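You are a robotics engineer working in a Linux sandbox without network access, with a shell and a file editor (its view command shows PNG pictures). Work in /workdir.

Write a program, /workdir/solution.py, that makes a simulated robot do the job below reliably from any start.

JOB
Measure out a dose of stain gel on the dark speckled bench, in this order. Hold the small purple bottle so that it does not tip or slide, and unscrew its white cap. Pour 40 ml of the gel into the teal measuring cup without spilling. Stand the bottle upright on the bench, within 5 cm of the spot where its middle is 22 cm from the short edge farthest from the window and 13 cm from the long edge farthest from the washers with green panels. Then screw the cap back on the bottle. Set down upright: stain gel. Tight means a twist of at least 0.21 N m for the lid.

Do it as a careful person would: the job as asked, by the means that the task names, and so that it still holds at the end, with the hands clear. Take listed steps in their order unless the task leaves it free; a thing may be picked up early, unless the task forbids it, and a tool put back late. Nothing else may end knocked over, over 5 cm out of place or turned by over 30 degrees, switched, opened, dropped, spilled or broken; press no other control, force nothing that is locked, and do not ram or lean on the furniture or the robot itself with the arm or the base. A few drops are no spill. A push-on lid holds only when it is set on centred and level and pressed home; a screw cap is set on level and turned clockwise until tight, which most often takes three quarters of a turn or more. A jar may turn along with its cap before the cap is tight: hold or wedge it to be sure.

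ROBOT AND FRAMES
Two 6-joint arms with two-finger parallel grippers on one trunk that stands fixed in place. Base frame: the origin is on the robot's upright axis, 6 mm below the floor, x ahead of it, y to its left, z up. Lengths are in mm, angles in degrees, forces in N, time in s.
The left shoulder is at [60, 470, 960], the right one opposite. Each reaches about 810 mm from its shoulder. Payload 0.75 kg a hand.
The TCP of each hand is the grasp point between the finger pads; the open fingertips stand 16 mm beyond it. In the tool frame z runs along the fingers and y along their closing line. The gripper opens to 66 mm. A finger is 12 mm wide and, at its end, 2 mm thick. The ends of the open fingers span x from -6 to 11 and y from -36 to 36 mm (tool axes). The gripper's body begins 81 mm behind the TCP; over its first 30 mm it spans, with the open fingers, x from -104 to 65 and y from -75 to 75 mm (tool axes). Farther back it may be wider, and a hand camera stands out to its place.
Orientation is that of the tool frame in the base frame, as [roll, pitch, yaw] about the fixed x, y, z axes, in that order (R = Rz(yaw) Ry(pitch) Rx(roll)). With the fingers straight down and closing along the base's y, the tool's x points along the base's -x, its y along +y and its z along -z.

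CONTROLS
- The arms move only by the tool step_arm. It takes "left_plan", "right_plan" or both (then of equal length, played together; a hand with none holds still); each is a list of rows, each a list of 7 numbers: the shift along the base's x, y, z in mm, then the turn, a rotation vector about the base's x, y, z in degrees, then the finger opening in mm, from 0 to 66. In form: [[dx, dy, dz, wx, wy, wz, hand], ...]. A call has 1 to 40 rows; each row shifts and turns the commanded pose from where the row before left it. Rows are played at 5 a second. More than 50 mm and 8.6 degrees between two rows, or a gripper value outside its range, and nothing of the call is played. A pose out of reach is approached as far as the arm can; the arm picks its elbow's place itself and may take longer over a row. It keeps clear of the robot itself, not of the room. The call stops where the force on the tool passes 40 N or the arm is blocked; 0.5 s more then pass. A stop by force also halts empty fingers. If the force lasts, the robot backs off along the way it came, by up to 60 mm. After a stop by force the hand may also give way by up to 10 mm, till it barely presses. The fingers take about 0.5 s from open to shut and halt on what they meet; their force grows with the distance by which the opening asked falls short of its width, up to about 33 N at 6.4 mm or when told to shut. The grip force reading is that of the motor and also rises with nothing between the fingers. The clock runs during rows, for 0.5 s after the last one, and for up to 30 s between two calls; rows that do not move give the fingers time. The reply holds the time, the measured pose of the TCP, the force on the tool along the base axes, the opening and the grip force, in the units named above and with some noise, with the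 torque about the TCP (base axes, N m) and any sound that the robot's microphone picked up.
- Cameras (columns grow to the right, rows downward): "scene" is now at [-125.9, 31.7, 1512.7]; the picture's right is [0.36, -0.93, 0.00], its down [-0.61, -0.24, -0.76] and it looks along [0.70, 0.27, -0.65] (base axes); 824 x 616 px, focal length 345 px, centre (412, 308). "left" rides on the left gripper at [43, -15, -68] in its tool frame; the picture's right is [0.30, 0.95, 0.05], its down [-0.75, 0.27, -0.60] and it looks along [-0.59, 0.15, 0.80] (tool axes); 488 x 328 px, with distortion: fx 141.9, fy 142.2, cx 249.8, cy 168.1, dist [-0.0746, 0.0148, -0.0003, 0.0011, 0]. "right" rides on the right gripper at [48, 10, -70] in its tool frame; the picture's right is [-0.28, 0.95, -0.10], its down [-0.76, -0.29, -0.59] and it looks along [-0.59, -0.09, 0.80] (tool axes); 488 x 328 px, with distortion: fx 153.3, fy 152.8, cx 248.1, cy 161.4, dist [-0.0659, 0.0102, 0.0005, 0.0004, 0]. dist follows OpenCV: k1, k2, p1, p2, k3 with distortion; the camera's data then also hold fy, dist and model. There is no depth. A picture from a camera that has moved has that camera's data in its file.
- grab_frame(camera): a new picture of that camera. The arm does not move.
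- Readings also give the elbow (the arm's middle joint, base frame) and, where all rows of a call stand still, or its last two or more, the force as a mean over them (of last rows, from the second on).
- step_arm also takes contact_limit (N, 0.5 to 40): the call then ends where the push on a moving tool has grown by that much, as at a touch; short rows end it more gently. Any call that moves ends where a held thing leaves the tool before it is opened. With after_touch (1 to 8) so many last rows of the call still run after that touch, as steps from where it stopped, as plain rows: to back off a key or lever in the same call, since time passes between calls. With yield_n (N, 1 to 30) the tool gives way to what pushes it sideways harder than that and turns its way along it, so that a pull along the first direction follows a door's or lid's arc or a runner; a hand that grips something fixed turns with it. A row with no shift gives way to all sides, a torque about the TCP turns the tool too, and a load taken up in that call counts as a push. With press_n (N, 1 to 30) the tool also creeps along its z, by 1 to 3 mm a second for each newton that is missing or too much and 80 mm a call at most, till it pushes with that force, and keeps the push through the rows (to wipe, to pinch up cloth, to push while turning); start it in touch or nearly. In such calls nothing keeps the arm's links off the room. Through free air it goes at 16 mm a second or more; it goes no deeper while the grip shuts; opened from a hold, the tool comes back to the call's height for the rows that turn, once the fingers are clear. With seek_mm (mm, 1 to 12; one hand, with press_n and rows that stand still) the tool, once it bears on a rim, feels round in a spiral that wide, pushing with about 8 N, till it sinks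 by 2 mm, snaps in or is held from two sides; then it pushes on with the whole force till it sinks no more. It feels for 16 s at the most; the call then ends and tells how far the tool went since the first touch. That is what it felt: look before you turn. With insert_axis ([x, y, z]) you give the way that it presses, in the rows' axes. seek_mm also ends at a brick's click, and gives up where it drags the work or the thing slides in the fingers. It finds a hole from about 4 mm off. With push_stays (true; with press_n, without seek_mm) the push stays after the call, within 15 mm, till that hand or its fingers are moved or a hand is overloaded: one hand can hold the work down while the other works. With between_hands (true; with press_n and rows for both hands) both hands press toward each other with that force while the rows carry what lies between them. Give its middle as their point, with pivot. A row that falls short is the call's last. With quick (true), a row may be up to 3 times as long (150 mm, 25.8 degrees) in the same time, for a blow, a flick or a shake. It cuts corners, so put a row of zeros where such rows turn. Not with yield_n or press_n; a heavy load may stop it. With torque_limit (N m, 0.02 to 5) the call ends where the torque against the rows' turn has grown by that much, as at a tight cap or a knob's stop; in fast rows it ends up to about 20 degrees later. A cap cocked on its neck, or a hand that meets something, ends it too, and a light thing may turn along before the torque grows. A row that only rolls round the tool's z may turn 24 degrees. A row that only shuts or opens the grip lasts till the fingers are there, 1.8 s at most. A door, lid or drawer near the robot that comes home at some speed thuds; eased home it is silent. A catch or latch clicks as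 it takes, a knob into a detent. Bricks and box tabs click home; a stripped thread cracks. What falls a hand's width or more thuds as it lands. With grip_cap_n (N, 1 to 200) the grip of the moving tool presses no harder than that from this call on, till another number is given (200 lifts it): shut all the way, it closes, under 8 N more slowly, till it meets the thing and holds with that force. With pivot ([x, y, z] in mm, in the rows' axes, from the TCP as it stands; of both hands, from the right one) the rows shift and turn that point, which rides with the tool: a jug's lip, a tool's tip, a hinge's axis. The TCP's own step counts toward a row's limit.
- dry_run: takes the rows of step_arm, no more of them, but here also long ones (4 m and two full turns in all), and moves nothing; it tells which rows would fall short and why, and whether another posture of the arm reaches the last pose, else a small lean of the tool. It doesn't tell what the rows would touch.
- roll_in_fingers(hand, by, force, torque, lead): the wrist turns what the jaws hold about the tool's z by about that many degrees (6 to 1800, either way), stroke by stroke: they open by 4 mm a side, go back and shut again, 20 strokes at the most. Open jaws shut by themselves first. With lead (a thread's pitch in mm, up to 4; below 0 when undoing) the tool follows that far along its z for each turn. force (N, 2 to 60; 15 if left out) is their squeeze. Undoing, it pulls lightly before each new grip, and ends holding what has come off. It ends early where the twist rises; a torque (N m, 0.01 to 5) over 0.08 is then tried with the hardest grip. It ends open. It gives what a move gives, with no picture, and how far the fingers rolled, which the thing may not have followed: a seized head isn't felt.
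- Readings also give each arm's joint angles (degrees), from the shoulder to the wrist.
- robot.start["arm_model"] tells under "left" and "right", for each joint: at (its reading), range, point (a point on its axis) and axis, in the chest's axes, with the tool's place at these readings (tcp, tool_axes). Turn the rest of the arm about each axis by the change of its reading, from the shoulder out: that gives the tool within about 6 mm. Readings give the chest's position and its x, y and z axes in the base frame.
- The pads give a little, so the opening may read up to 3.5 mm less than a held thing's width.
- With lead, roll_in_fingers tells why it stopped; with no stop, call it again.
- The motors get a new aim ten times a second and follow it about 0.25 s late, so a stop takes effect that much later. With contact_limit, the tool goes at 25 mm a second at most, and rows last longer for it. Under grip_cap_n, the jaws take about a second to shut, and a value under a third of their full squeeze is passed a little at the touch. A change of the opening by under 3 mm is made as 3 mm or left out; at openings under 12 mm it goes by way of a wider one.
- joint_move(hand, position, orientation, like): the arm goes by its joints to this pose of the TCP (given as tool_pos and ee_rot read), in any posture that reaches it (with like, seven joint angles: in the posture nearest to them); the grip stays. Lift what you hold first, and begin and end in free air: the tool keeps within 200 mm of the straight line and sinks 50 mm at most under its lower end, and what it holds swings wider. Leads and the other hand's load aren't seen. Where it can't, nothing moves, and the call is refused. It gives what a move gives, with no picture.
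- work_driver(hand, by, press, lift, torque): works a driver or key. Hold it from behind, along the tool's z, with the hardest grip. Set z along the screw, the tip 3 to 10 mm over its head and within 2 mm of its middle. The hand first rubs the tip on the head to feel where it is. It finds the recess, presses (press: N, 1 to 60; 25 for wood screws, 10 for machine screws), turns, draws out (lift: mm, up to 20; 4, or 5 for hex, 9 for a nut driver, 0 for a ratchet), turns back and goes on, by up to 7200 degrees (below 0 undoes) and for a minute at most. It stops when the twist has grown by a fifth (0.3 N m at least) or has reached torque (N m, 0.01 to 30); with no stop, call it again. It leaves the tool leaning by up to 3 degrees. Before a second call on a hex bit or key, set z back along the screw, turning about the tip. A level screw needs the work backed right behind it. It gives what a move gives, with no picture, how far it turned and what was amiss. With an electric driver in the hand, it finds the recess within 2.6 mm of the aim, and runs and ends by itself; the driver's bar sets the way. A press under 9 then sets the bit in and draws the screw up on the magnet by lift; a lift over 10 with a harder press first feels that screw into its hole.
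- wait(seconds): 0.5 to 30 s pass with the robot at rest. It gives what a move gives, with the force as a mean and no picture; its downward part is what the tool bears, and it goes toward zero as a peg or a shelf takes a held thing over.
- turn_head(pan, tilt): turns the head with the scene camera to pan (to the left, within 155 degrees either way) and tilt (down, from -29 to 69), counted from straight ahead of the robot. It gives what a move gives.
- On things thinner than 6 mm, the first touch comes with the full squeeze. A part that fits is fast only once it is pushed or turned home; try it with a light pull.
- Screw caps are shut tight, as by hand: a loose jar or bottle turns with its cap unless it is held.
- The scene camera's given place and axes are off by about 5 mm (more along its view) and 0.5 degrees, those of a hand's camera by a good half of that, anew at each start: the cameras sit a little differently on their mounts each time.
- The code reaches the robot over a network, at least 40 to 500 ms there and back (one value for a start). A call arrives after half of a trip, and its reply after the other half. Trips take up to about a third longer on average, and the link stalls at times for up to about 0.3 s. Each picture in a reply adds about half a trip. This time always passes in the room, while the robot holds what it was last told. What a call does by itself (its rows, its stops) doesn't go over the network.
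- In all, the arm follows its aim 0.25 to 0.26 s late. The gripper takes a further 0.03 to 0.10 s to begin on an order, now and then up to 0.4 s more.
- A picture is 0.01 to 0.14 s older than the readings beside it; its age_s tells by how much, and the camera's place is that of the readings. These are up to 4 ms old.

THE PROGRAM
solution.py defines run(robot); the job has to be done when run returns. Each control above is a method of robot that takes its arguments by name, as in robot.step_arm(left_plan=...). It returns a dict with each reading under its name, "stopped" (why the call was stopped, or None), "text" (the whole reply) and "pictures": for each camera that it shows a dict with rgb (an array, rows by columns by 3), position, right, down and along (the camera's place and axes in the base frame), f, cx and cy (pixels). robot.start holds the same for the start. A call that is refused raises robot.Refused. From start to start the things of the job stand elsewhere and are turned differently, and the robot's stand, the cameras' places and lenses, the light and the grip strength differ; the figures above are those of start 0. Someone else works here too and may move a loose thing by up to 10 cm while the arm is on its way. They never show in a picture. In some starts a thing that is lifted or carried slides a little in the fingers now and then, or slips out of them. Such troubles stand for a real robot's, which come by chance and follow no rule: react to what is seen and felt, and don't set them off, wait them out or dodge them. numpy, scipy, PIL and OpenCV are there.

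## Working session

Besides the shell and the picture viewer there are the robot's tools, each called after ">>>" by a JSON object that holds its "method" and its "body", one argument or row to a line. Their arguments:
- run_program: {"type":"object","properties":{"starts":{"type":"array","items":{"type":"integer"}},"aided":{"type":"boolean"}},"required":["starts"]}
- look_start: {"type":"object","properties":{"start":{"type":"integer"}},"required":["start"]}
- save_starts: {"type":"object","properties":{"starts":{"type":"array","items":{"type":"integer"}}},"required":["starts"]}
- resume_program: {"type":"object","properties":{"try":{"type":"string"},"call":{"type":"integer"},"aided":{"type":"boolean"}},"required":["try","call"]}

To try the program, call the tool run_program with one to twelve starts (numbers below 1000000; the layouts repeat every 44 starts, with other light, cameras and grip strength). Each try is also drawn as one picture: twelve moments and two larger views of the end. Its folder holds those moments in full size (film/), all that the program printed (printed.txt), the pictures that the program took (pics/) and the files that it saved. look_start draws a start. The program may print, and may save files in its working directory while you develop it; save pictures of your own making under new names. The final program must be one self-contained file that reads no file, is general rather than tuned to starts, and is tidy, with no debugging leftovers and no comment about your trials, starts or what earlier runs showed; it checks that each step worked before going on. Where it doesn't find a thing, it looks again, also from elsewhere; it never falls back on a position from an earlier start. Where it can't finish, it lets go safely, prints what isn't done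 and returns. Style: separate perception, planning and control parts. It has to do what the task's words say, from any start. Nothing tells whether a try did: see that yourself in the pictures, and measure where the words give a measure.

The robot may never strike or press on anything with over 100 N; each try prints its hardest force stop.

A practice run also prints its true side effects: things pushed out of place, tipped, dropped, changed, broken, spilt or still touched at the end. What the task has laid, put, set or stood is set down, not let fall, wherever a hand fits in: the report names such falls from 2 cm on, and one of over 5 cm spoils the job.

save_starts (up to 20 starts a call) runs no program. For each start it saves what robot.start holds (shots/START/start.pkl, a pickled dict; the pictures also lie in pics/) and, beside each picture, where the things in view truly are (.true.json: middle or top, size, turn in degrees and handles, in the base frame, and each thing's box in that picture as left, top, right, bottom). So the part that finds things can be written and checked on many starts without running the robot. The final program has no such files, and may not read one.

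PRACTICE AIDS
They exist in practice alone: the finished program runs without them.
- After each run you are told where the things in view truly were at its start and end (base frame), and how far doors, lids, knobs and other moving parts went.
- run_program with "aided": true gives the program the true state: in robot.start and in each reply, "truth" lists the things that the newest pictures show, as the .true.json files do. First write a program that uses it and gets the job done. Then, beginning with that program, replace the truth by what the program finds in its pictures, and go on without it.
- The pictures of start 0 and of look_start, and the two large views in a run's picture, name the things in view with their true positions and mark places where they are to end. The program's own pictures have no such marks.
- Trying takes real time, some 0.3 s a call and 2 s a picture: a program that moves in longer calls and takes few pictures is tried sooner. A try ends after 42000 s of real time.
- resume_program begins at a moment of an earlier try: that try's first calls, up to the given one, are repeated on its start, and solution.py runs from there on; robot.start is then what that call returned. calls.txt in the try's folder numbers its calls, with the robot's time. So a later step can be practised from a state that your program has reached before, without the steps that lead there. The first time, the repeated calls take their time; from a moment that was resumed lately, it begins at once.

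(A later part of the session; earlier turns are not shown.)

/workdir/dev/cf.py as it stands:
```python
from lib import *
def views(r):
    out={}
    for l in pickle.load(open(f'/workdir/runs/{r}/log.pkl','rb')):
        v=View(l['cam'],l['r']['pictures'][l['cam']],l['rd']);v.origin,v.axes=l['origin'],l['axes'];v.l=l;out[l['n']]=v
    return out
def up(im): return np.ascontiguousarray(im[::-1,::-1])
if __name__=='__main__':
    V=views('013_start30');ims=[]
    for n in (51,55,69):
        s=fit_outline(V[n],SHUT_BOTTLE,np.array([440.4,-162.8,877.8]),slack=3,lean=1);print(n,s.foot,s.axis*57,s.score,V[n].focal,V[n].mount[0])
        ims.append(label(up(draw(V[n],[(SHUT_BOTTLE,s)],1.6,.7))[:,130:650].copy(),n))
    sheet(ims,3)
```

>>> {"method": "run_program", "body": {
  "starts": [11,42,3,5,7,8,9,12,14,15,28,35],
  "aided": true
}}

```text
start 11: the program ran to its end; ended at 590 s after 325 calls; force stops 0; side effects: none; picture: runs/019_start11/film.png
truly, at the start (base frame, mm): stain gel bottle middle [456.0, -539.0, 943.0], turned -11.0 degrees; measuring cup middle [425.0, -678.0, 917.0], turned -81.0 degrees; lid middle [456.0, -539.0, 1001.0], turned 63.0 degrees
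truly, at the end (base frame, mm): stain gel bottle middle [472.0, -435.0, 943.0], turned -5.0 degrees; measuring cup middle [425.0, -678.0, 917.0], turned -81.0 degrees; folding bench top top [703.0, -1129.0, 879.0], turned -94.0 degrees; lid middle [472.0, -435.0, 1000.0], turned 17.0 degrees; detergent pod middle [666.0, -565.0, 893.0], turned -67.0 degrees; detergent pod middle [703.0, -505.0, 893.0], turned -74.0 degrees; pod tub middle [695.0, -560.0, 902.0], turned -71.0 degrees; detergent pod middle [717.0, -557.0, 893.0], turned -73.0 degrees; detergent pod middle [689.0, -618.0, 893.0], turned -69.0 degrees; detergent pod middle [739.0, -602.0, 893.0], turned -68.0 degrees; yellow cleaning cloth middle [755.0, -358.0, 880.0], its own corners [[647.0, -431.0, 881.0], [842.0, -450.0, 880.0], [860.0, -292.0, 880.0], [664.0, -273.0, 880.0]], 100% lying open
truly, parts that move: blank card drawer slides from 0 (shut) to 300 (open) mm: 36.7 at the start, 36.7 to 36.7 on the way, 36.7 at the end
The cup holds about 39 ml.

start 42: the program ran to its end; ended at 439 s after 292 calls; force stops 2, the hardest at 40 N; side effects: none; picture: runs/019_start42/film.png
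truly, at the start (base frame, mm): stain gel bottle middle [496.0, -226.0, 943.0], turned -84.0 degrees; measuring cup middle [618.0, -79.0, 916.0], turned 124.0 degrees; folding bench top top [1242.0, 25.0, 879.0], turned -5.0 degrees; lid middle [496.0, -226.0, 999.0], turned -57.0 degrees; dolly peg middle [452.0, 374.0, 890.0], turned -4.0 degrees; dolly peg middle [450.0, 348.0, 890.0], turned -4.0 degrees; dolly peg middle [448.0, 322.0, 890.0], turned -4.0 degrees; dolly peg middle [446.0, 296.0, 890.0], turned -4.0 degrees; dolly peg middle [444.0, 270.0, 890.0], turned -4.0 degrees; peg tray middle [500.0, 318.0, 896.0], turned -4.0 degrees; spray bottle trigger middle [675.0, 402.0, 1104.0], turned to -0.0 degrees (shut 0.0, open 20.0); dolly peg middle [556.0, 366.0, 890.0], turned 176.0 degrees; dolly peg middle [555.0, 340.0, 890.0], turned 176.0 degrees; dolly peg middle [553.0, 315.0, 890.0], turned 176.0 degrees; dolly peg middle [551.0, 289.0, 890.0], turned 176.0 degrees; dolly peg middle [549.0, 263.0, 890.0], turned 176.0 degrees
truly, at the end (base frame, mm): stain gel bottle middle [516.0, -159.0, 943.0], turned -84.0 degrees; measuring cup middle [618.0, -79.0, 916.0], turned 124.0 degrees; folding bench top top [1242.0, 25.0, 879.0], turned -5.0 degrees; spray bottle trigger middle [675.0, 402.0, 1104.0], turned to -0.0 degrees (shut 0.0, open 20.0); dolly peg middle [452.0, 374.0, 890.0], turned -4.0 degrees; dolly peg middle [450.0, 348.0, 890.0], turned -4.0 degrees; spray bottle middle [710.0, 391.0, 1013.0], turned -19.0 degrees; dolly peg middle [556.0, 366.0, 890.0], turned 176.0 degrees; dolly peg middle [448.0, 322.0, 890.0], turned -4.0 degrees; peg tray middle [500.0, 318.0, 896.0], turned -4.0 degrees; dolly peg middle [555.0,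 340.0, 890.0], turned 176.0 degrees; dolly peg middle [446.0, 296.0, 890.0], turned -4.0 degrees; dolly peg middle [553.0, 315.0, 890.0], turned 176.0 degrees; dolly peg middle [444.0, 270.0, 890.0], turned -4.0 degrees; dolly peg middle [551.0, 289.0, 890.0], turned 176.0 degrees; dolly peg middle [549.0, 263.0, 890.0], turned 176.0 degrees
truly, parts that move: spray bottle trigger turns from 0 (shut) to 20 (open) degrees: -0 at the start, -0 to -0 on the way, -0 at the end
Not done: screwing the cap on (the fingers missed the cap or lost the bottle).
The cup holds about 40 ml.

start 3: the program ran to its end; ended at 678 s after 390 calls; force stops 0; side effects: none; picture: runs/019_start3/film.png
truly, at the start (base frame, mm): stain gel bottle middle [399.0, -110.0, 946.0], turned -73.0 degrees; measuring cup middle [618.0, -65.0, 919.0], turned -163.0 degrees; folding bench top top [1172.0, 224.0, 882.0], turned 3.0 degrees; lid middle [399.0, -110.0, 1003.0], turned -32.0 degrees; dolly peg middle [387.0, 430.0, 893.0], turned -25.0 degrees; dolly peg middle [398.0, 454.0, 893.0], turned -25.0 degrees; dolly peg middle [376.0, 407.0, 893.0], turned -25.0 degrees; dolly peg middle [410.0, 477.0, 893.0], turned -25.0 degrees; dolly peg middle [421.0, 501.0, 893.0], turned -25.0 degrees; spray bottle trigger middle [586.0, 534.0, 1107.0], turned to -0.0 degrees (shut 0.0, open 20.0); peg tray middle [446.0, 431.0, 899.0], turned -25.0 degrees; dolly peg middle [482.0, 386.0, 893.0], turned 155.0 degrees; dolly peg middle [493.0, 409.0, 893.0], turned 155.0 degrees; dolly peg middle [471.0, 362.0, 893.0], turned 155.0 degrees; dolly peg middle [505.0, 433.0, 893.0], turned 155.0 degrees; dolly peg middle [516.0, 456.0, 893.0], turned 155.0 degrees
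truly, at the end (base frame, mm): stain gel bottle middle [505.0, -97.0, 946.0], turned -124.0 degrees; measuring cup middle [618.0, -65.0, 919.0], turned -163.0 degrees; folding bench top top [1172.0, 224.0, 882.0], turned 3.0 degrees; lid middle [706.0, 373.0, 1072.0], turned 48.0 degrees; dolly peg middle [505.0, 433.0, 893.0], turned 155.0 degrees; peg tray middle [446.0, 431.0, 899.0], turned -25.0 degrees; dolly peg middle [493.0, 409.0, 893.0], turned 155.0 degrees; dolly peg middle [482.0, 386.0, 893.0], turned 155.0 degrees; dolly peg middle [471.0, 362.0, 893.0], turned 155.0 degrees; dolly peg middle [376.0, 407.0, 893.0], turned -25.0 degrees; opened detergent bottle middle [706.0, 373.0, 981.0], turned 48.0 degrees; lid middle [822.0, 395.0, 1072.0], turned -53.0 degrees; detergent pod middle [595.0, 211.0, 895.0], turned -4.0 degrees; yellow cleaning cloth middle [400.0, 191.0, 883.0], its own corners [[484.0, 92.0, 884.0], [481.0, 289.0, 883.0], [322.0, 289.0, 883.0], [325.0, 92.0, 883.0]], 100% lying open; opened softener bottle middle [822.0, 395.0, 981.0], turned -53.0 degrees; detergent pod middle [649.0, 208.0, 895.0], turned -3.0 degrees
truly, parts that move: spray bottle trigger turns from 0 (shut) to 20 (open) degrees: -0 at the start, -0 to -0 on the way, -0 at the end
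Not done: screwing the cap on (the fingers missed the cap or lost the bottle).
The cup holds about 39 ml.

start 5: the program ran to its end; ended at 726 s after 389 calls; force stops 0; side effects: none; picture: runs/019_start5/film.png
truly, at the start (base frame, mm): stain gel bottle middle [487.0, -112.0, 943.0], turned -143.0 degrees; measuring cup middle [605.0, -133.0, 916.0], turned -161.0 degrees; folding bench top top [1207.0, 62.0, 879.0], turned -7.0 degrees; lid middle [487.0, -112.0, 999.0], turned -143.0 degrees; dolly peg middle [445.0, 448.0, 890.0], turned -7.0 degrees; dolly peg middle [442.0, 422.0, 890.0], turned -7.0 degrees; dolly peg middle [439.0, 396.0, 890.0], turned -7.0 degrees; dolly peg middle [436.0, 370.0, 890.0], turned -7.0 degrees; dolly peg middle [432.0, 344.0, 890.0], turned -7.0 degrees; peg tray middle [491.0, 390.0, 896.0], turned -7.0 degrees; dolly peg middle [549.0, 435.0, 890.0], turned 173.0 degrees; dolly peg middle [546.0, 409.0, 890.0], turned 173.0 degrees; dolly peg middle [543.0, 383.0, 890.0], turned 173.0 degrees; dolly peg middle [540.0, 358.0, 890.0], turned 173.0 degrees; spray bottle trigger middle [675.0, 410.0, 1104.0], turned to -0.0 degrees (shut 0.0, open 20.0); dolly peg middle [537.0, 332.0, 890.0], turned 173.0 degrees
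truly, at the end (base frame, mm): stain gel bottle middle [496.0, -128.0, 943.0], turned -151.0 degrees; measuring cup middle [605.0, -133.0, 916.0], turned -161.0 degrees; folding bench top top [1207.0, 62.0, 879.0], turned -7.0 degrees; spray bottle trigger middle [675.0, 410.0, 1104.0], turned to -0.0 degrees (shut 0.0, open 20.0); dolly peg middle [445.0, 448.0, 890.0], turned -7.0 degrees; spray bottle middle [703.0, 435.0, 1014.0], turned 42.0 degrees; dolly peg middle [442.0, 422.0, 890.0], turned -7.0 degrees; dolly peg middle [549.0, 435.0, 890.0], turned 173.0 degrees; dolly peg middle [439.0, 396.0, 890.0], turned -7.0 degrees; peg tray middle [491.0, 390.0, 896.0], turned -7.0 degrees; dolly peg middle [546.0, 409.0, 890.0], turned 173.0 degrees; dolly peg middle [543.0, 383.0, 890.0], turned 173.0 degrees; dolly peg middle [436.0, 370.0, 890.0], turned -7.0 degrees; dolly peg middle [540.0, 358.0, 890.0], turned 173.0 degrees; dolly peg middle [432.0, 344.0, 890.0], turned -7.0 degrees; dolly peg middle [537.0, 332.0, 890.0], turned 173.0 degrees
truly, parts that move: spray bottle trigger turns from 0 (shut) to 20 (open) degrees: -0 at the start, -0 to -0 on the way, -0 at the end
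Not done: screwing the cap on (the cap doesn't go onto the neck).
The cup holds about 39 ml.

start 7: the program ran to its end; ended at 570 s after 334 calls; force stops 0; side effects: none; picture: runs/019_start7/film.png
truly, at the start (base frame, mm): stain gel bottle middle [360.0, 116.0, 943.0], turned 4.0 degrees; measuring cup middle [675.0, 74.0, 916.0], turned 79.0 degrees; folding bench top top [1163.0, 324.0, 879.0], turned 0.0 degrees; lid middle [360.0, 116.0, 999.0], turned 4.0 degrees; yellow cleaning cloth middle [390.0, 326.0, 879.0], its own corners [[470.0, 222.0, 880.0], [476.0, 419.0, 880.0], [317.0, 426.0, 879.0], [311.0, 230.0, 879.0]], 100% lying open; detergent pod middle [568.0, 263.0, 892.0], turned -6.0 degrees; detergent pod middle [578.0, 315.0, 892.0], turned -10.0 degrees; detergent pod middle [616.0, 255.0, 892.0], turned -3.0 degrees; pod tub middle [625.0, 283.0, 901.0], turned -7.0 degrees; dolly peg middle [465.0, 503.0, 890.0], turned 148.0 degrees; detergent pod middle [632.0, 305.0, 892.0], turned -9.0 degrees
truly, at the end (base frame, mm): stain gel bottle middle [481.0, 48.0, 943.0], turned 16.0 degrees; measuring cup middle [675.0, 74.0, 916.0], turned 79.0 degrees; folding bench top top [1163.0, 324.0, 879.0], turned 0.0 degrees; lid middle [715.0, 490.0, 1069.0], turned -1.0 degrees; dolly peg middle [465.0, 503.0, 890.0], turned 148.0 degrees; dolly peg middle [479.0, 525.0, 890.0], turned 148.0 degrees; dolly peg middle [493.0, 547.0, 890.0], turned 148.0 degrees; spray bottle middle [621.0, 642.0, 1013.0], turned -30.0 degrees; dolly peg middle [507.0, 569.0, 890.0], turned 148.0 degrees; peg tray middle [448.0, 574.0, 896.0], turned -32.0 degrees; dolly peg middle [520.0, 591.0, 890.0], turned 148.0 degrees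; dolly peg middle [376.0, 558.0, 890.0], turned -32.0 degrees; opened detergent bottle middle [715.0, 490.0, 978.0], turned -1.0 degrees; dolly peg middle [390.0, 580.0, 890.0], turned -32.0 degrees; dolly peg middle [404.0, 602.0, 890.0], turned -32.0 degrees; dolly peg middle [417.0, 624.0, 890.0], turned -32.0 degrees
truly, parts that move: spray bottle trigger turns from 0 (shut) to 20 (open) degrees: -0 at the start, -0 to -0 on the way, -0 at the end
Not done: screwing the cap on (the cap doesn't go onto the neck).
The cup holds about 42 ml.

start 8: the program ran to its end; ended at 559 s after 331 calls; force stops 0; side effects: stain bottle/cap on the floor; picture: runs/019_start8/film.png
truly, at the start (base frame, mm): stain gel bottle middle [331.0, 131.0, 946.0], turned -81.0 degrees; measuring cup middle [640.0, -42.0, 919.0], turned 8.0 degrees; folding bench top top [1139.0, 273.0, 882.0], turned -2.0 degrees; lid middle [331.0, 131.0, 1003.0], turned -30.0 degrees; yellow cleaning cloth middle [367.0, 302.0, 883.0], its own corners [[443.0, 196.0, 883.0], [456.0, 392.0, 883.0], [297.0, 405.0, 883.0], [284.0, 208.0, 883.0]], 100% lying open; detergent pod middle [490.0, 197.0, 895.0], turned 0.0 degrees; detergent pod middle [495.0, 249.0, 895.0], turned -4.0 degrees; detergent pod middle [539.0, 194.0, 895.0], turned 3.0 degrees; pod tub middle [544.0, 223.0, 904.0], turned -1.0 degrees; detergent pod middle [549.0, 245.0, 895.0], turned -3.0 degrees; detergent pod middle [597.0, 198.0, 895.0], turned 2.0 degrees; detergent pod middle [599.0, 250.0, 895.0], turned 3.0 degrees
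truly, at the end (base frame, mm): stain gel bottle middle [445.0, 23.0, 946.0], turned -98.0 degrees; measuring cup middle [640.0, -42.0, 919.0], turned 8.0 degrees; folding bench top top [1139.0, 273.0, 882.0], turned -2.0 degrees; lid middle [692.0, 439.0, 1072.0], turned -28.0 degrees; spray bottle middle [599.0, 625.0, 1017.0], turned 20.0 degrees; dolly peg middle [460.0, 475.0, 893.0], turned 149.0 degrees; dolly peg middle [473.0, 498.0, 893.0], turned 149.0 degrees; dolly peg middle [486.0, 520.0, 893.0], turned 149.0 degrees; dolly peg middle [500.0, 542.0, 893.0], turned 149.0 degrees; opened detergent bottle middle [692.0, 439.0, 981.0], turned -28.0 degrees; peg tray middle [441.0, 547.0, 899.0], turned -31.0 degrees; dolly peg middle [513.0, 564.0, 893.0], turned 149.0 degrees; lid middle [785.0, 465.0, 1072.0], turned -14.0 degrees; dolly peg middle [370.0, 530.0, 893.0], turned -31.0 degrees; dolly peg middle [383.0, 552.0, 893.0], turned -31.0 degrees; dolly peg middle [397.0, 574.0, 893.0], turned -31.0 degrees
truly, parts that move: spray bottle trigger turns from 0 (shut) to 20 (open) degrees: -0 at the start, -0 to -0 on the way, -0 at the end; blank card drawer slides from 0 (shut) to 300 (open) mm: 27.7 at the start, 27.7 to 27.7 on the way, 27.7 at the end
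Not done: screwing the cap on (the cap doesn't feel tight).
The cup holds about 39 ml.

start 9: the program ran to its end; ended at 479 s after 320 calls; force stops 0; side effects: none; picture: runs/019_start9/film.png
truly, at the start (base frame, mm): stain gel bottle middle [495.0, -21.0, 947.0], turned 117.0 degrees; measuring cup middle [626.0, -67.0, 920.0], turned -149.0 degrees; folding bench top top [1200.0, -186.0, 883.0], turned -42.0 degrees; lid middle [495.0, -21.0, 1004.0], turned -170.0 degrees
truly, at the end (base frame, mm): stain gel bottle middle [511.0, 64.0, 947.0], turned 109.0 degrees; measuring cup middle [626.0, -67.0, 920.0], turned -149.0 degrees; folding bench top top [1200.0, -186.0, 883.0], turned -42.0 degrees; yellow cleaning cloth middle [626.0, 331.0, 884.0], its own corners [[616.0, 201.0, 885.0], [752.0, 343.0, 884.0], [639.0, 455.0, 884.0], [503.0, 312.0, 884.0]], 100% lying open; dolly peg middle [755.0, 495.0, 894.0], turned -55.0 degrees; dolly peg middle [776.0, 510.0, 894.0], turned -55.0 degrees; lid middle [386.0, 175.0, 896.0], turned 5.0 degrees; dolly peg middle [798.0, 525.0, 894.0], turned -55.0 degrees
truly, parts that move: blank card drawer slides from 0 (shut) to 300 (open) mm: 0 at the start, 0 to 0 on the way, 0 at the end
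Not done: screwing the cap on (the cap doesn't go onto the neck).
The cup holds about 40 ml.

start 12: the program ran to its end; ended at 599 s after 390 calls; force stops 0; side effects: none; picture: runs/019_start12/film.png
truly, at the start (base frame, mm): stain gel bottle middle [476.0, 77.0, 940.0], turned 70.0 degrees; measuring cup middle [671.0, 118.0, 914.0], turned 77.0 degrees; folding bench top top [1150.0, 297.0, 876.0], turned 4.0 degrees; lid middle [476.0, 77.0, 997.0], turned 104.0 degrees; yellow cleaning cloth middle [379.0, 246.0, 877.0], its own corners [[466.0, 148.0, 878.0], [458.0, 345.0, 878.0], [300.0, 341.0, 877.0], [307.0, 145.0, 877.0]], 100% lying open; dolly peg middle [353.0, 394.0, 887.0], turned 4.0 degrees; dolly peg middle [351.0, 420.0, 887.0], turned 4.0 degrees; detergent pod middle [557.0, 224.0, 890.0], turned 38.0 degrees; dolly peg middle [349.0, 446.0, 887.0], turned 4.0 degrees; dolly peg middle [458.0, 402.0, 887.0], turned -176.0 degrees; detergent pod middle [588.0, 182.0, 890.0], turned 42.0 degrees; peg tray middle [401.0, 450.0, 894.0], turned 4.0 degrees; dolly peg middle [347.0, 472.0, 887.0], turned 4.0 degrees; dolly peg middle [456.0, 428.0, 887.0], turned -176.0 degrees; detergent pod middle [600.0, 257.0, 890.0], turned 39.0 degrees; pod tub middle [612.0, 238.0, 899.0], turned 41.0 degrees
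truly, at the end (base frame, mm): stain gel bottle middle [492.0, -21.0, 940.0], turned 45.0 degrees; measuring cup middle [671.0, 118.0, 914.0], turned 77.0 degrees; folding bench top top [1150.0, 297.0, 876.0], turned 4.0 degrees; lid middle [680.0, 431.0, 1067.0], turned 43.0 degrees; spray bottle middle [573.0, 591.0, 1011.0], turned 9.0 degrees; dolly peg middle [452.0, 480.0, 887.0], turned -176.0 degrees; dolly peg middle [454.0, 454.0, 887.0], turned -176.0 degrees; dolly peg middle [450.0, 505.0, 887.0], turned -176.0 degrees; dolly peg middle [456.0, 428.0, 887.0], turned -176.0 degrees; opened detergent bottle middle [680.0, 431.0, 975.0], turned 43.0 degrees; dolly peg middle [458.0, 402.0, 887.0], turned -176.0 degrees; peg tray middle [401.0, 450.0, 894.0], turned 4.0 degrees; lid middle [788.0, 444.0, 1067.0], turned 31.0 degrees; dolly peg middle [347.0, 472.0, 887.0], turned 4.0 degrees; dolly peg middle [349.0, 446.0, 887.0], turned 4.0 degrees; dolly peg middle [345.0, 498.0, 887.0], turned 4.0 degrees
truly, parts that move: spray bottle trigger turns from 0 (shut) to 20 (open) degrees: -0 at the start, -0 to -0 on the way, -0 at the end
Not done: screwing the cap on (the cap doesn't go onto the neck).
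The cup holds about 39 ml.

start 14: the program ran to its end; ended at 600 s after 348 calls; force stops 0; side effects: none; picture: runs/019_start14/film.png
truly, at the start (base frame, mm): stain gel bottle middle [415.0, 77.0, 943.0], turned 101.0 degrees; measuring cup middle [686.0, -102.0, 917.0], turned -104.0 degrees; folding bench top top [1204.0, -234.0, 880.0], turned -45.0 degrees; lid middle [415.0, 77.0, 1000.0], turned 101.0 degrees
truly, at the end (base frame, mm): stain gel bottle middle [522.0, 48.0, 943.0], turned 72.0 degrees; measuring cup middle [686.0, -102.0, 917.0], turned -104.0 degrees; folding bench top top [1204.0, -234.0, 880.0], turned -45.0 degrees; yellow cleaning cloth middle [660.0, 314.0, 880.0], its own corners [[643.0, 185.0, 881.0], [786.0, 319.0, 881.0], [680.0, 437.0, 880.0], [536.0, 303.0, 880.0]], 100% lying open; dolly peg middle [799.0, 464.0, 890.0], turned -49.0 degrees
truly, parts that move: blank card drawer slides from 0 (shut) to 300 (open) mm: 0 at the start, 0 to 0 on the way, 0 at the end
The cup holds about 42 ml.

start 15: the program ran to its end; ended at 382 s after 240 calls; force stops 8, the hardest at 40 N; side effects: none; picture: runs/019_start15/film.png
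truly, at the start (base frame, mm): stain gel bottle middle [416.0, -34.0, 943.0], turned 163.0 degrees; measuring cup middle [704.0, -182.0, 917.0], turned 140.0 degrees; folding bench top top [1239.0, 189.0, 879.0], turned 1.0 degrees; lid middle [416.0, -34.0, 1000.0], turned 163.0 degrees; dolly peg middle [430.0, 463.0, 890.0], turned 1.0 degrees; dolly peg middle [431.0, 437.0, 890.0], turned 1.0 degrees; dolly peg middle [431.0, 411.0, 890.0], turned 1.0 degrees; dolly peg middle [432.0, 385.0, 890.0], turned 1.0 degrees; dolly peg middle [432.0, 359.0, 890.0], turned 1.0 degrees; peg tray middle [484.0, 412.0, 897.0], turned 1.0 degrees; spray bottle trigger middle [662.0, 516.0, 1105.0], turned to -0.0 degrees (shut 0.0, open 20.0); dolly peg middle [535.0, 465.0, 890.0], turned -179.0 degrees; dolly peg middle [536.0, 439.0, 890.0], turned -179.0 degrees; dolly peg middle [536.0, 413.0, 890.0], turned -179.0 degrees; dolly peg middle [537.0, 387.0, 890.0], turned -179.0 degrees; dolly peg middle [537.0, 361.0, 890.0], turned -179.0 degrees
truly, at the end (base frame, mm): stain gel bottle middle [552.0, -99.0, 943.0], turned 166.0 degrees; measuring cup middle [704.0, -182.0, 917.0], turned 140.0 degrees; folding bench top top [1239.0, 189.0, 879.0], turned 1.0 degrees; spray bottle trigger middle [662.0, 516.0, 1105.0], turned to -0.0 degrees (shut 0.0, open 20.0); spray bottle middle [691.0, 494.0, 1014.0], turned -37.0 degrees; lid middle [793.0, 334.0, 1070.0], turned 24.0 degrees; dolly peg middle [535.0, 465.0, 890.0], turned -179.0 degrees; dolly peg middle [536.0, 439.0, 890.0], turned -179.0 degrees; dolly peg middle [536.0, 413.0, 890.0], turned -179.0 degrees; peg tray middle [484.0, 412.0, 897.0], turned 1.0 degrees; dolly peg middle [537.0, 387.0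, 890.0], turned -179.0 degrees; dolly peg middle [430.0, 463.0, 890.0], turned 1.0 degrees; dolly peg middle [431.0, 437.0, 890.0], turned 1.0 degrees; dolly peg middle [537.0, 361.0, 890.0], turned -179.0 degrees; dolly peg middle [431.0, 411.0, 890.0], turned 1.0 degrees; dolly peg middle [432.0, 385.0, 890.0], turned 1.0 degrees
truly, parts that move: spray bottle trigger turns from 0 (shut) to 20 (open) degrees: -0 at the start, -0 to -0 on the way, -0 at the end
Not done: pouring 40 ml (the cup isn't to be seen from the hand).
Not done: screwing the cap on (the held bottle isn't to be seen from the other hand).
The cup holds about 0 ml.

start 28: the program ran to its end; ended at 768 s after 493 calls; force stops 0; side effects: none; picture: runs/019_start28/film.png
truly, at the start (base frame, mm): stain gel bottle middle [446.0, -4.0, 941.0], turned 96.0 degrees; measuring cup middle [657.0, -136.0, 915.0], turned -170.0 degrees; folding bench top top [1225.0, 46.0, 877.0], turned -6.0 degrees; lid middle [446.0, -4.0, 998.0], turned 140.0 degrees; dolly peg middle [479.0, 396.0, 888.0], turned -5.0 degrees; dolly peg middle [477.0, 370.0, 888.0], turned -5.0 degrees; dolly peg middle [475.0, 344.0, 888.0], turned -5.0 degrees; dolly peg middle [472.0, 319.0, 888.0], turned -5.0 degrees; dolly peg middle [470.0, 293.0, 888.0], turned -5.0 degrees; peg tray middle [527.0, 340.0, 894.0], turned -5.0 degrees; spray bottle trigger middle [694.0, 468.0, 1102.0], turned to -0.0 degrees (shut 0.0, open 20.0); dolly peg middle [583.0, 388.0, 888.0], turned 175.0 degrees; dolly peg middle [581.0, 362.0, 888.0], turned 175.0 degrees; dolly peg middle [579.0, 336.0, 888.0], turned 175.0 degrees; dolly peg middle [577.0, 310.0, 888.0], turned 175.0 degrees; dolly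 peg middle [575.0, 284.0, 888.0], turned 175.0 degrees
truly, at the end (base frame, mm): stain gel bottle middle [509.0, -149.0, 941.0], turned 84.0 degrees; measuring cup middle [657.0, -136.0, 915.0], turned -170.0 degrees; folding bench top top [1225.0, 46.0, 877.0], turned -6.0 degrees; spray bottle trigger middle [694.0, 468.0, 1102.0], turned to -0.0 degrees (shut 0.0, open 20.0); dolly peg middle [479.0, 396.0, 888.0], turned -5.0 degrees; dolly peg middle [477.0, 370.0, 888.0], turned -5.0 degrees; spray bottle middle [715.0, 438.0, 1012.0], turned -56.0 degrees; dolly peg middle [475.0, 344.0, 888.0], turned -5.0 degrees; dolly peg middle [583.0, 388.0, 888.0], turned 175.0 degrees; peg tray middle [527.0, 340.0, 894.0], turned -5.0 degrees; dolly peg middle [472.0, 319.0, 888.0], turned -5.0 degrees; dolly peg middle [581.0, 362.0, 888.0], turned 175.0 degrees; dolly peg middle [470.0, 293.0, 888.0], turned -5.0 degrees; dolly peg middle [579.0, 336.0, 888.0], turned 175.0 degrees; dolly peg middle [577.0, 310.0, 888.0], turned 175.0 degrees; lid middle [509.0, -149.0, 997.0], turned 110.0 degrees
truly, parts that move: spray bottle trigger turns from 0 (shut) to 20 (open) degrees: -0 at the start, -0 to -0 on the way, -0 at the end; blank card drawer slides from 0 (shut) to 300 (open) mm: 51.3 at the start, 51.3 to 51.3 on the way, 51.3 at the end
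The cup holds about 39 ml.

start 35: the program ran to its end; ended at 497 s after 302 calls; force stops 0; side effects: none; picture: runs/019_start35/film.png
truly, at the start (base frame, mm): stain gel bottle middle [467.0, -25.0, 941.0], turned 30.0 degrees; measuring cup middle [642.0, 133.0, 915.0], turned 158.0 degrees; folding bench top top [1154.0, 417.0, 878.0], turned 6.0 degrees; lid middle [467.0, -25.0, 998.0], turned 30.0 degrees; yellow cleaning cloth middle [386.0, 334.0, 878.0], its own corners [[476.0, 240.0, 879.0], [460.0, 436.0, 879.0], [302.0, 426.0, 878.0], [317.0, 229.0, 878.0]], 100% lying open; detergent pod middle [538.0, 265.0, 891.0], turned 25.0 degrees; detergent pod middle [559.0, 217.0, 891.0], turned 29.0 degrees
truly, at the end (base frame, mm): stain gel bottle middle [492.0, 61.0, 941.0], turned 70.0 degrees; measuring cup middle [642.0, 133.0, 915.0], turned 158.0 degrees; folding bench top top [1154.0, 417.0, 878.0], turned 6.0 degrees; lid middle [690.0, 517.0, 1068.0], turned 59.0 degrees; spray bottle middle [570.0, 665.0, 1012.0], turned 25.0 degrees; dolly peg middle [436.0, 552.0, 888.0], turned -170.0 degrees; opened detergent bottle middle [690.0, 517.0, 976.0], turned 59.0 degrees; dolly peg middle [431.0, 578.0, 888.0], turned -170.0 degrees; dolly peg middle [427.0, 603.0, 888.0], turned -170.0 degrees; peg tray middle [375.0, 594.0, 895.0], turned 10.0 degrees; dolly peg middle [422.0, 629.0, 888.0], turned -170.0 degrees; dolly peg middle [332.0, 534.0, 888.0], turned 10.0 degrees; lid middle [798.0, 561.0, 1068.0], turned -52.0 degrees; dolly peg middle [328.0, 560.0, 888.0], turned 10.0 degrees; yellow cleaning cloth middle [386.0, 334.0, 878.0], its own corners [[476.0, 240.0, 879.0], [460.0, 436.0, 879.0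], [302.0, 426.0, 878.0], [317.0, 229.0, 878.0]], 100% lying open; dolly peg middle [418.0, 655.0, 888.0], turned -170.0 degrees
truly, parts that move: spray bottle trigger turns from 0 (shut) to 20 (open) degrees: -0 at the start, -0 to -0 on the way, -0 at the end; blank card drawer slides from 0 (shut) to 300 (open) mm: 53.6 at the start, 53.6 to 53.6 on the way, 53.6 at the end
The cup holds about 39 ml.
```

```bash
cd /workdir; wc -l src/*.py; cd dev; python sum.py 019
```

```text
  116 src/0_geometry.py
  430 src/1_perception.py
   97 src/2_survey.py
  271 src/3_planning.py
  196 src/4_control.py
  665 src/5_job.py
 1775 total
11 goal10 cup0 lid57 grasp 3 aside 1 aloft 2 pulls 1 seat 1 2 ml 0 0 18 29 35 36 38 39 tw 32 44 70 72 387deg
12 goal2 cup0 lid85 grasp 3 aside 1 aloft 0 pulls 1 seat 6 19 ml 0 0 14 28 32 36 38 36 38 39 tw 0deg
14 goal13 cup0 lid60 grasp 3 aside 1 aloft 0 pulls 2 seat 6 19 ml 0 9 29 42 tw 45 48 75 73 310deg
15 goal13 cup0 lid160 grasp 3 aside 1 aloft 0 pulls 1 seat 0 0 ml tw 0deg
28 goal12 cup0 lid56 grasp 3 aside 1 aloft 0 pulls 1 seat 6 39 ml 0 13 33 36 36 38 39 tw 40 61 70 66 337deg
3 goal16 cup0 lid52 grasp 3 aside 1 aloft 0 pulls 1 seat 3 6 ml 0 11 32 34 36 36 37 38 39 tw 41 47 62 52 847deg
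35 goal22 cup0 lid60 grasp 3 aside 1 aloft 0 pulls 2 seat 1 1 ml 0 0 20 29 35 36 37 39 tw 17 37 51 53 302deg
42 goal36 cup0 lid62 grasp 4 aside 1 aloft 0 pulls 1 seat 1 7 ml 0 0 27 34 40 tw 32 32 25deg
5 goal6 cup0 lid81 grasp 3 aside 1 aloft 0 pulls 2 seat 6 30 ml 0 14 31 37 38 38 39 tw 0deg
7 goal6 cup0 lid97 grasp 3 aside 1 aloft 0 pulls 2 seat 6 19 ml 0 12 33 42 tw 0deg
8 goal6 cup0 lid62 grasp 3 aside 1 aloft 0 pulls 1 seat 2 11 ml 0 14 26 39 tw 50 67 64 63 928deg
9 goal5 cup0 lid175 grasp 3 aside 1 aloft 0 pulls 1 seat 6 12 ml 0 0 21 31 38 32 40 tw 0deg
```

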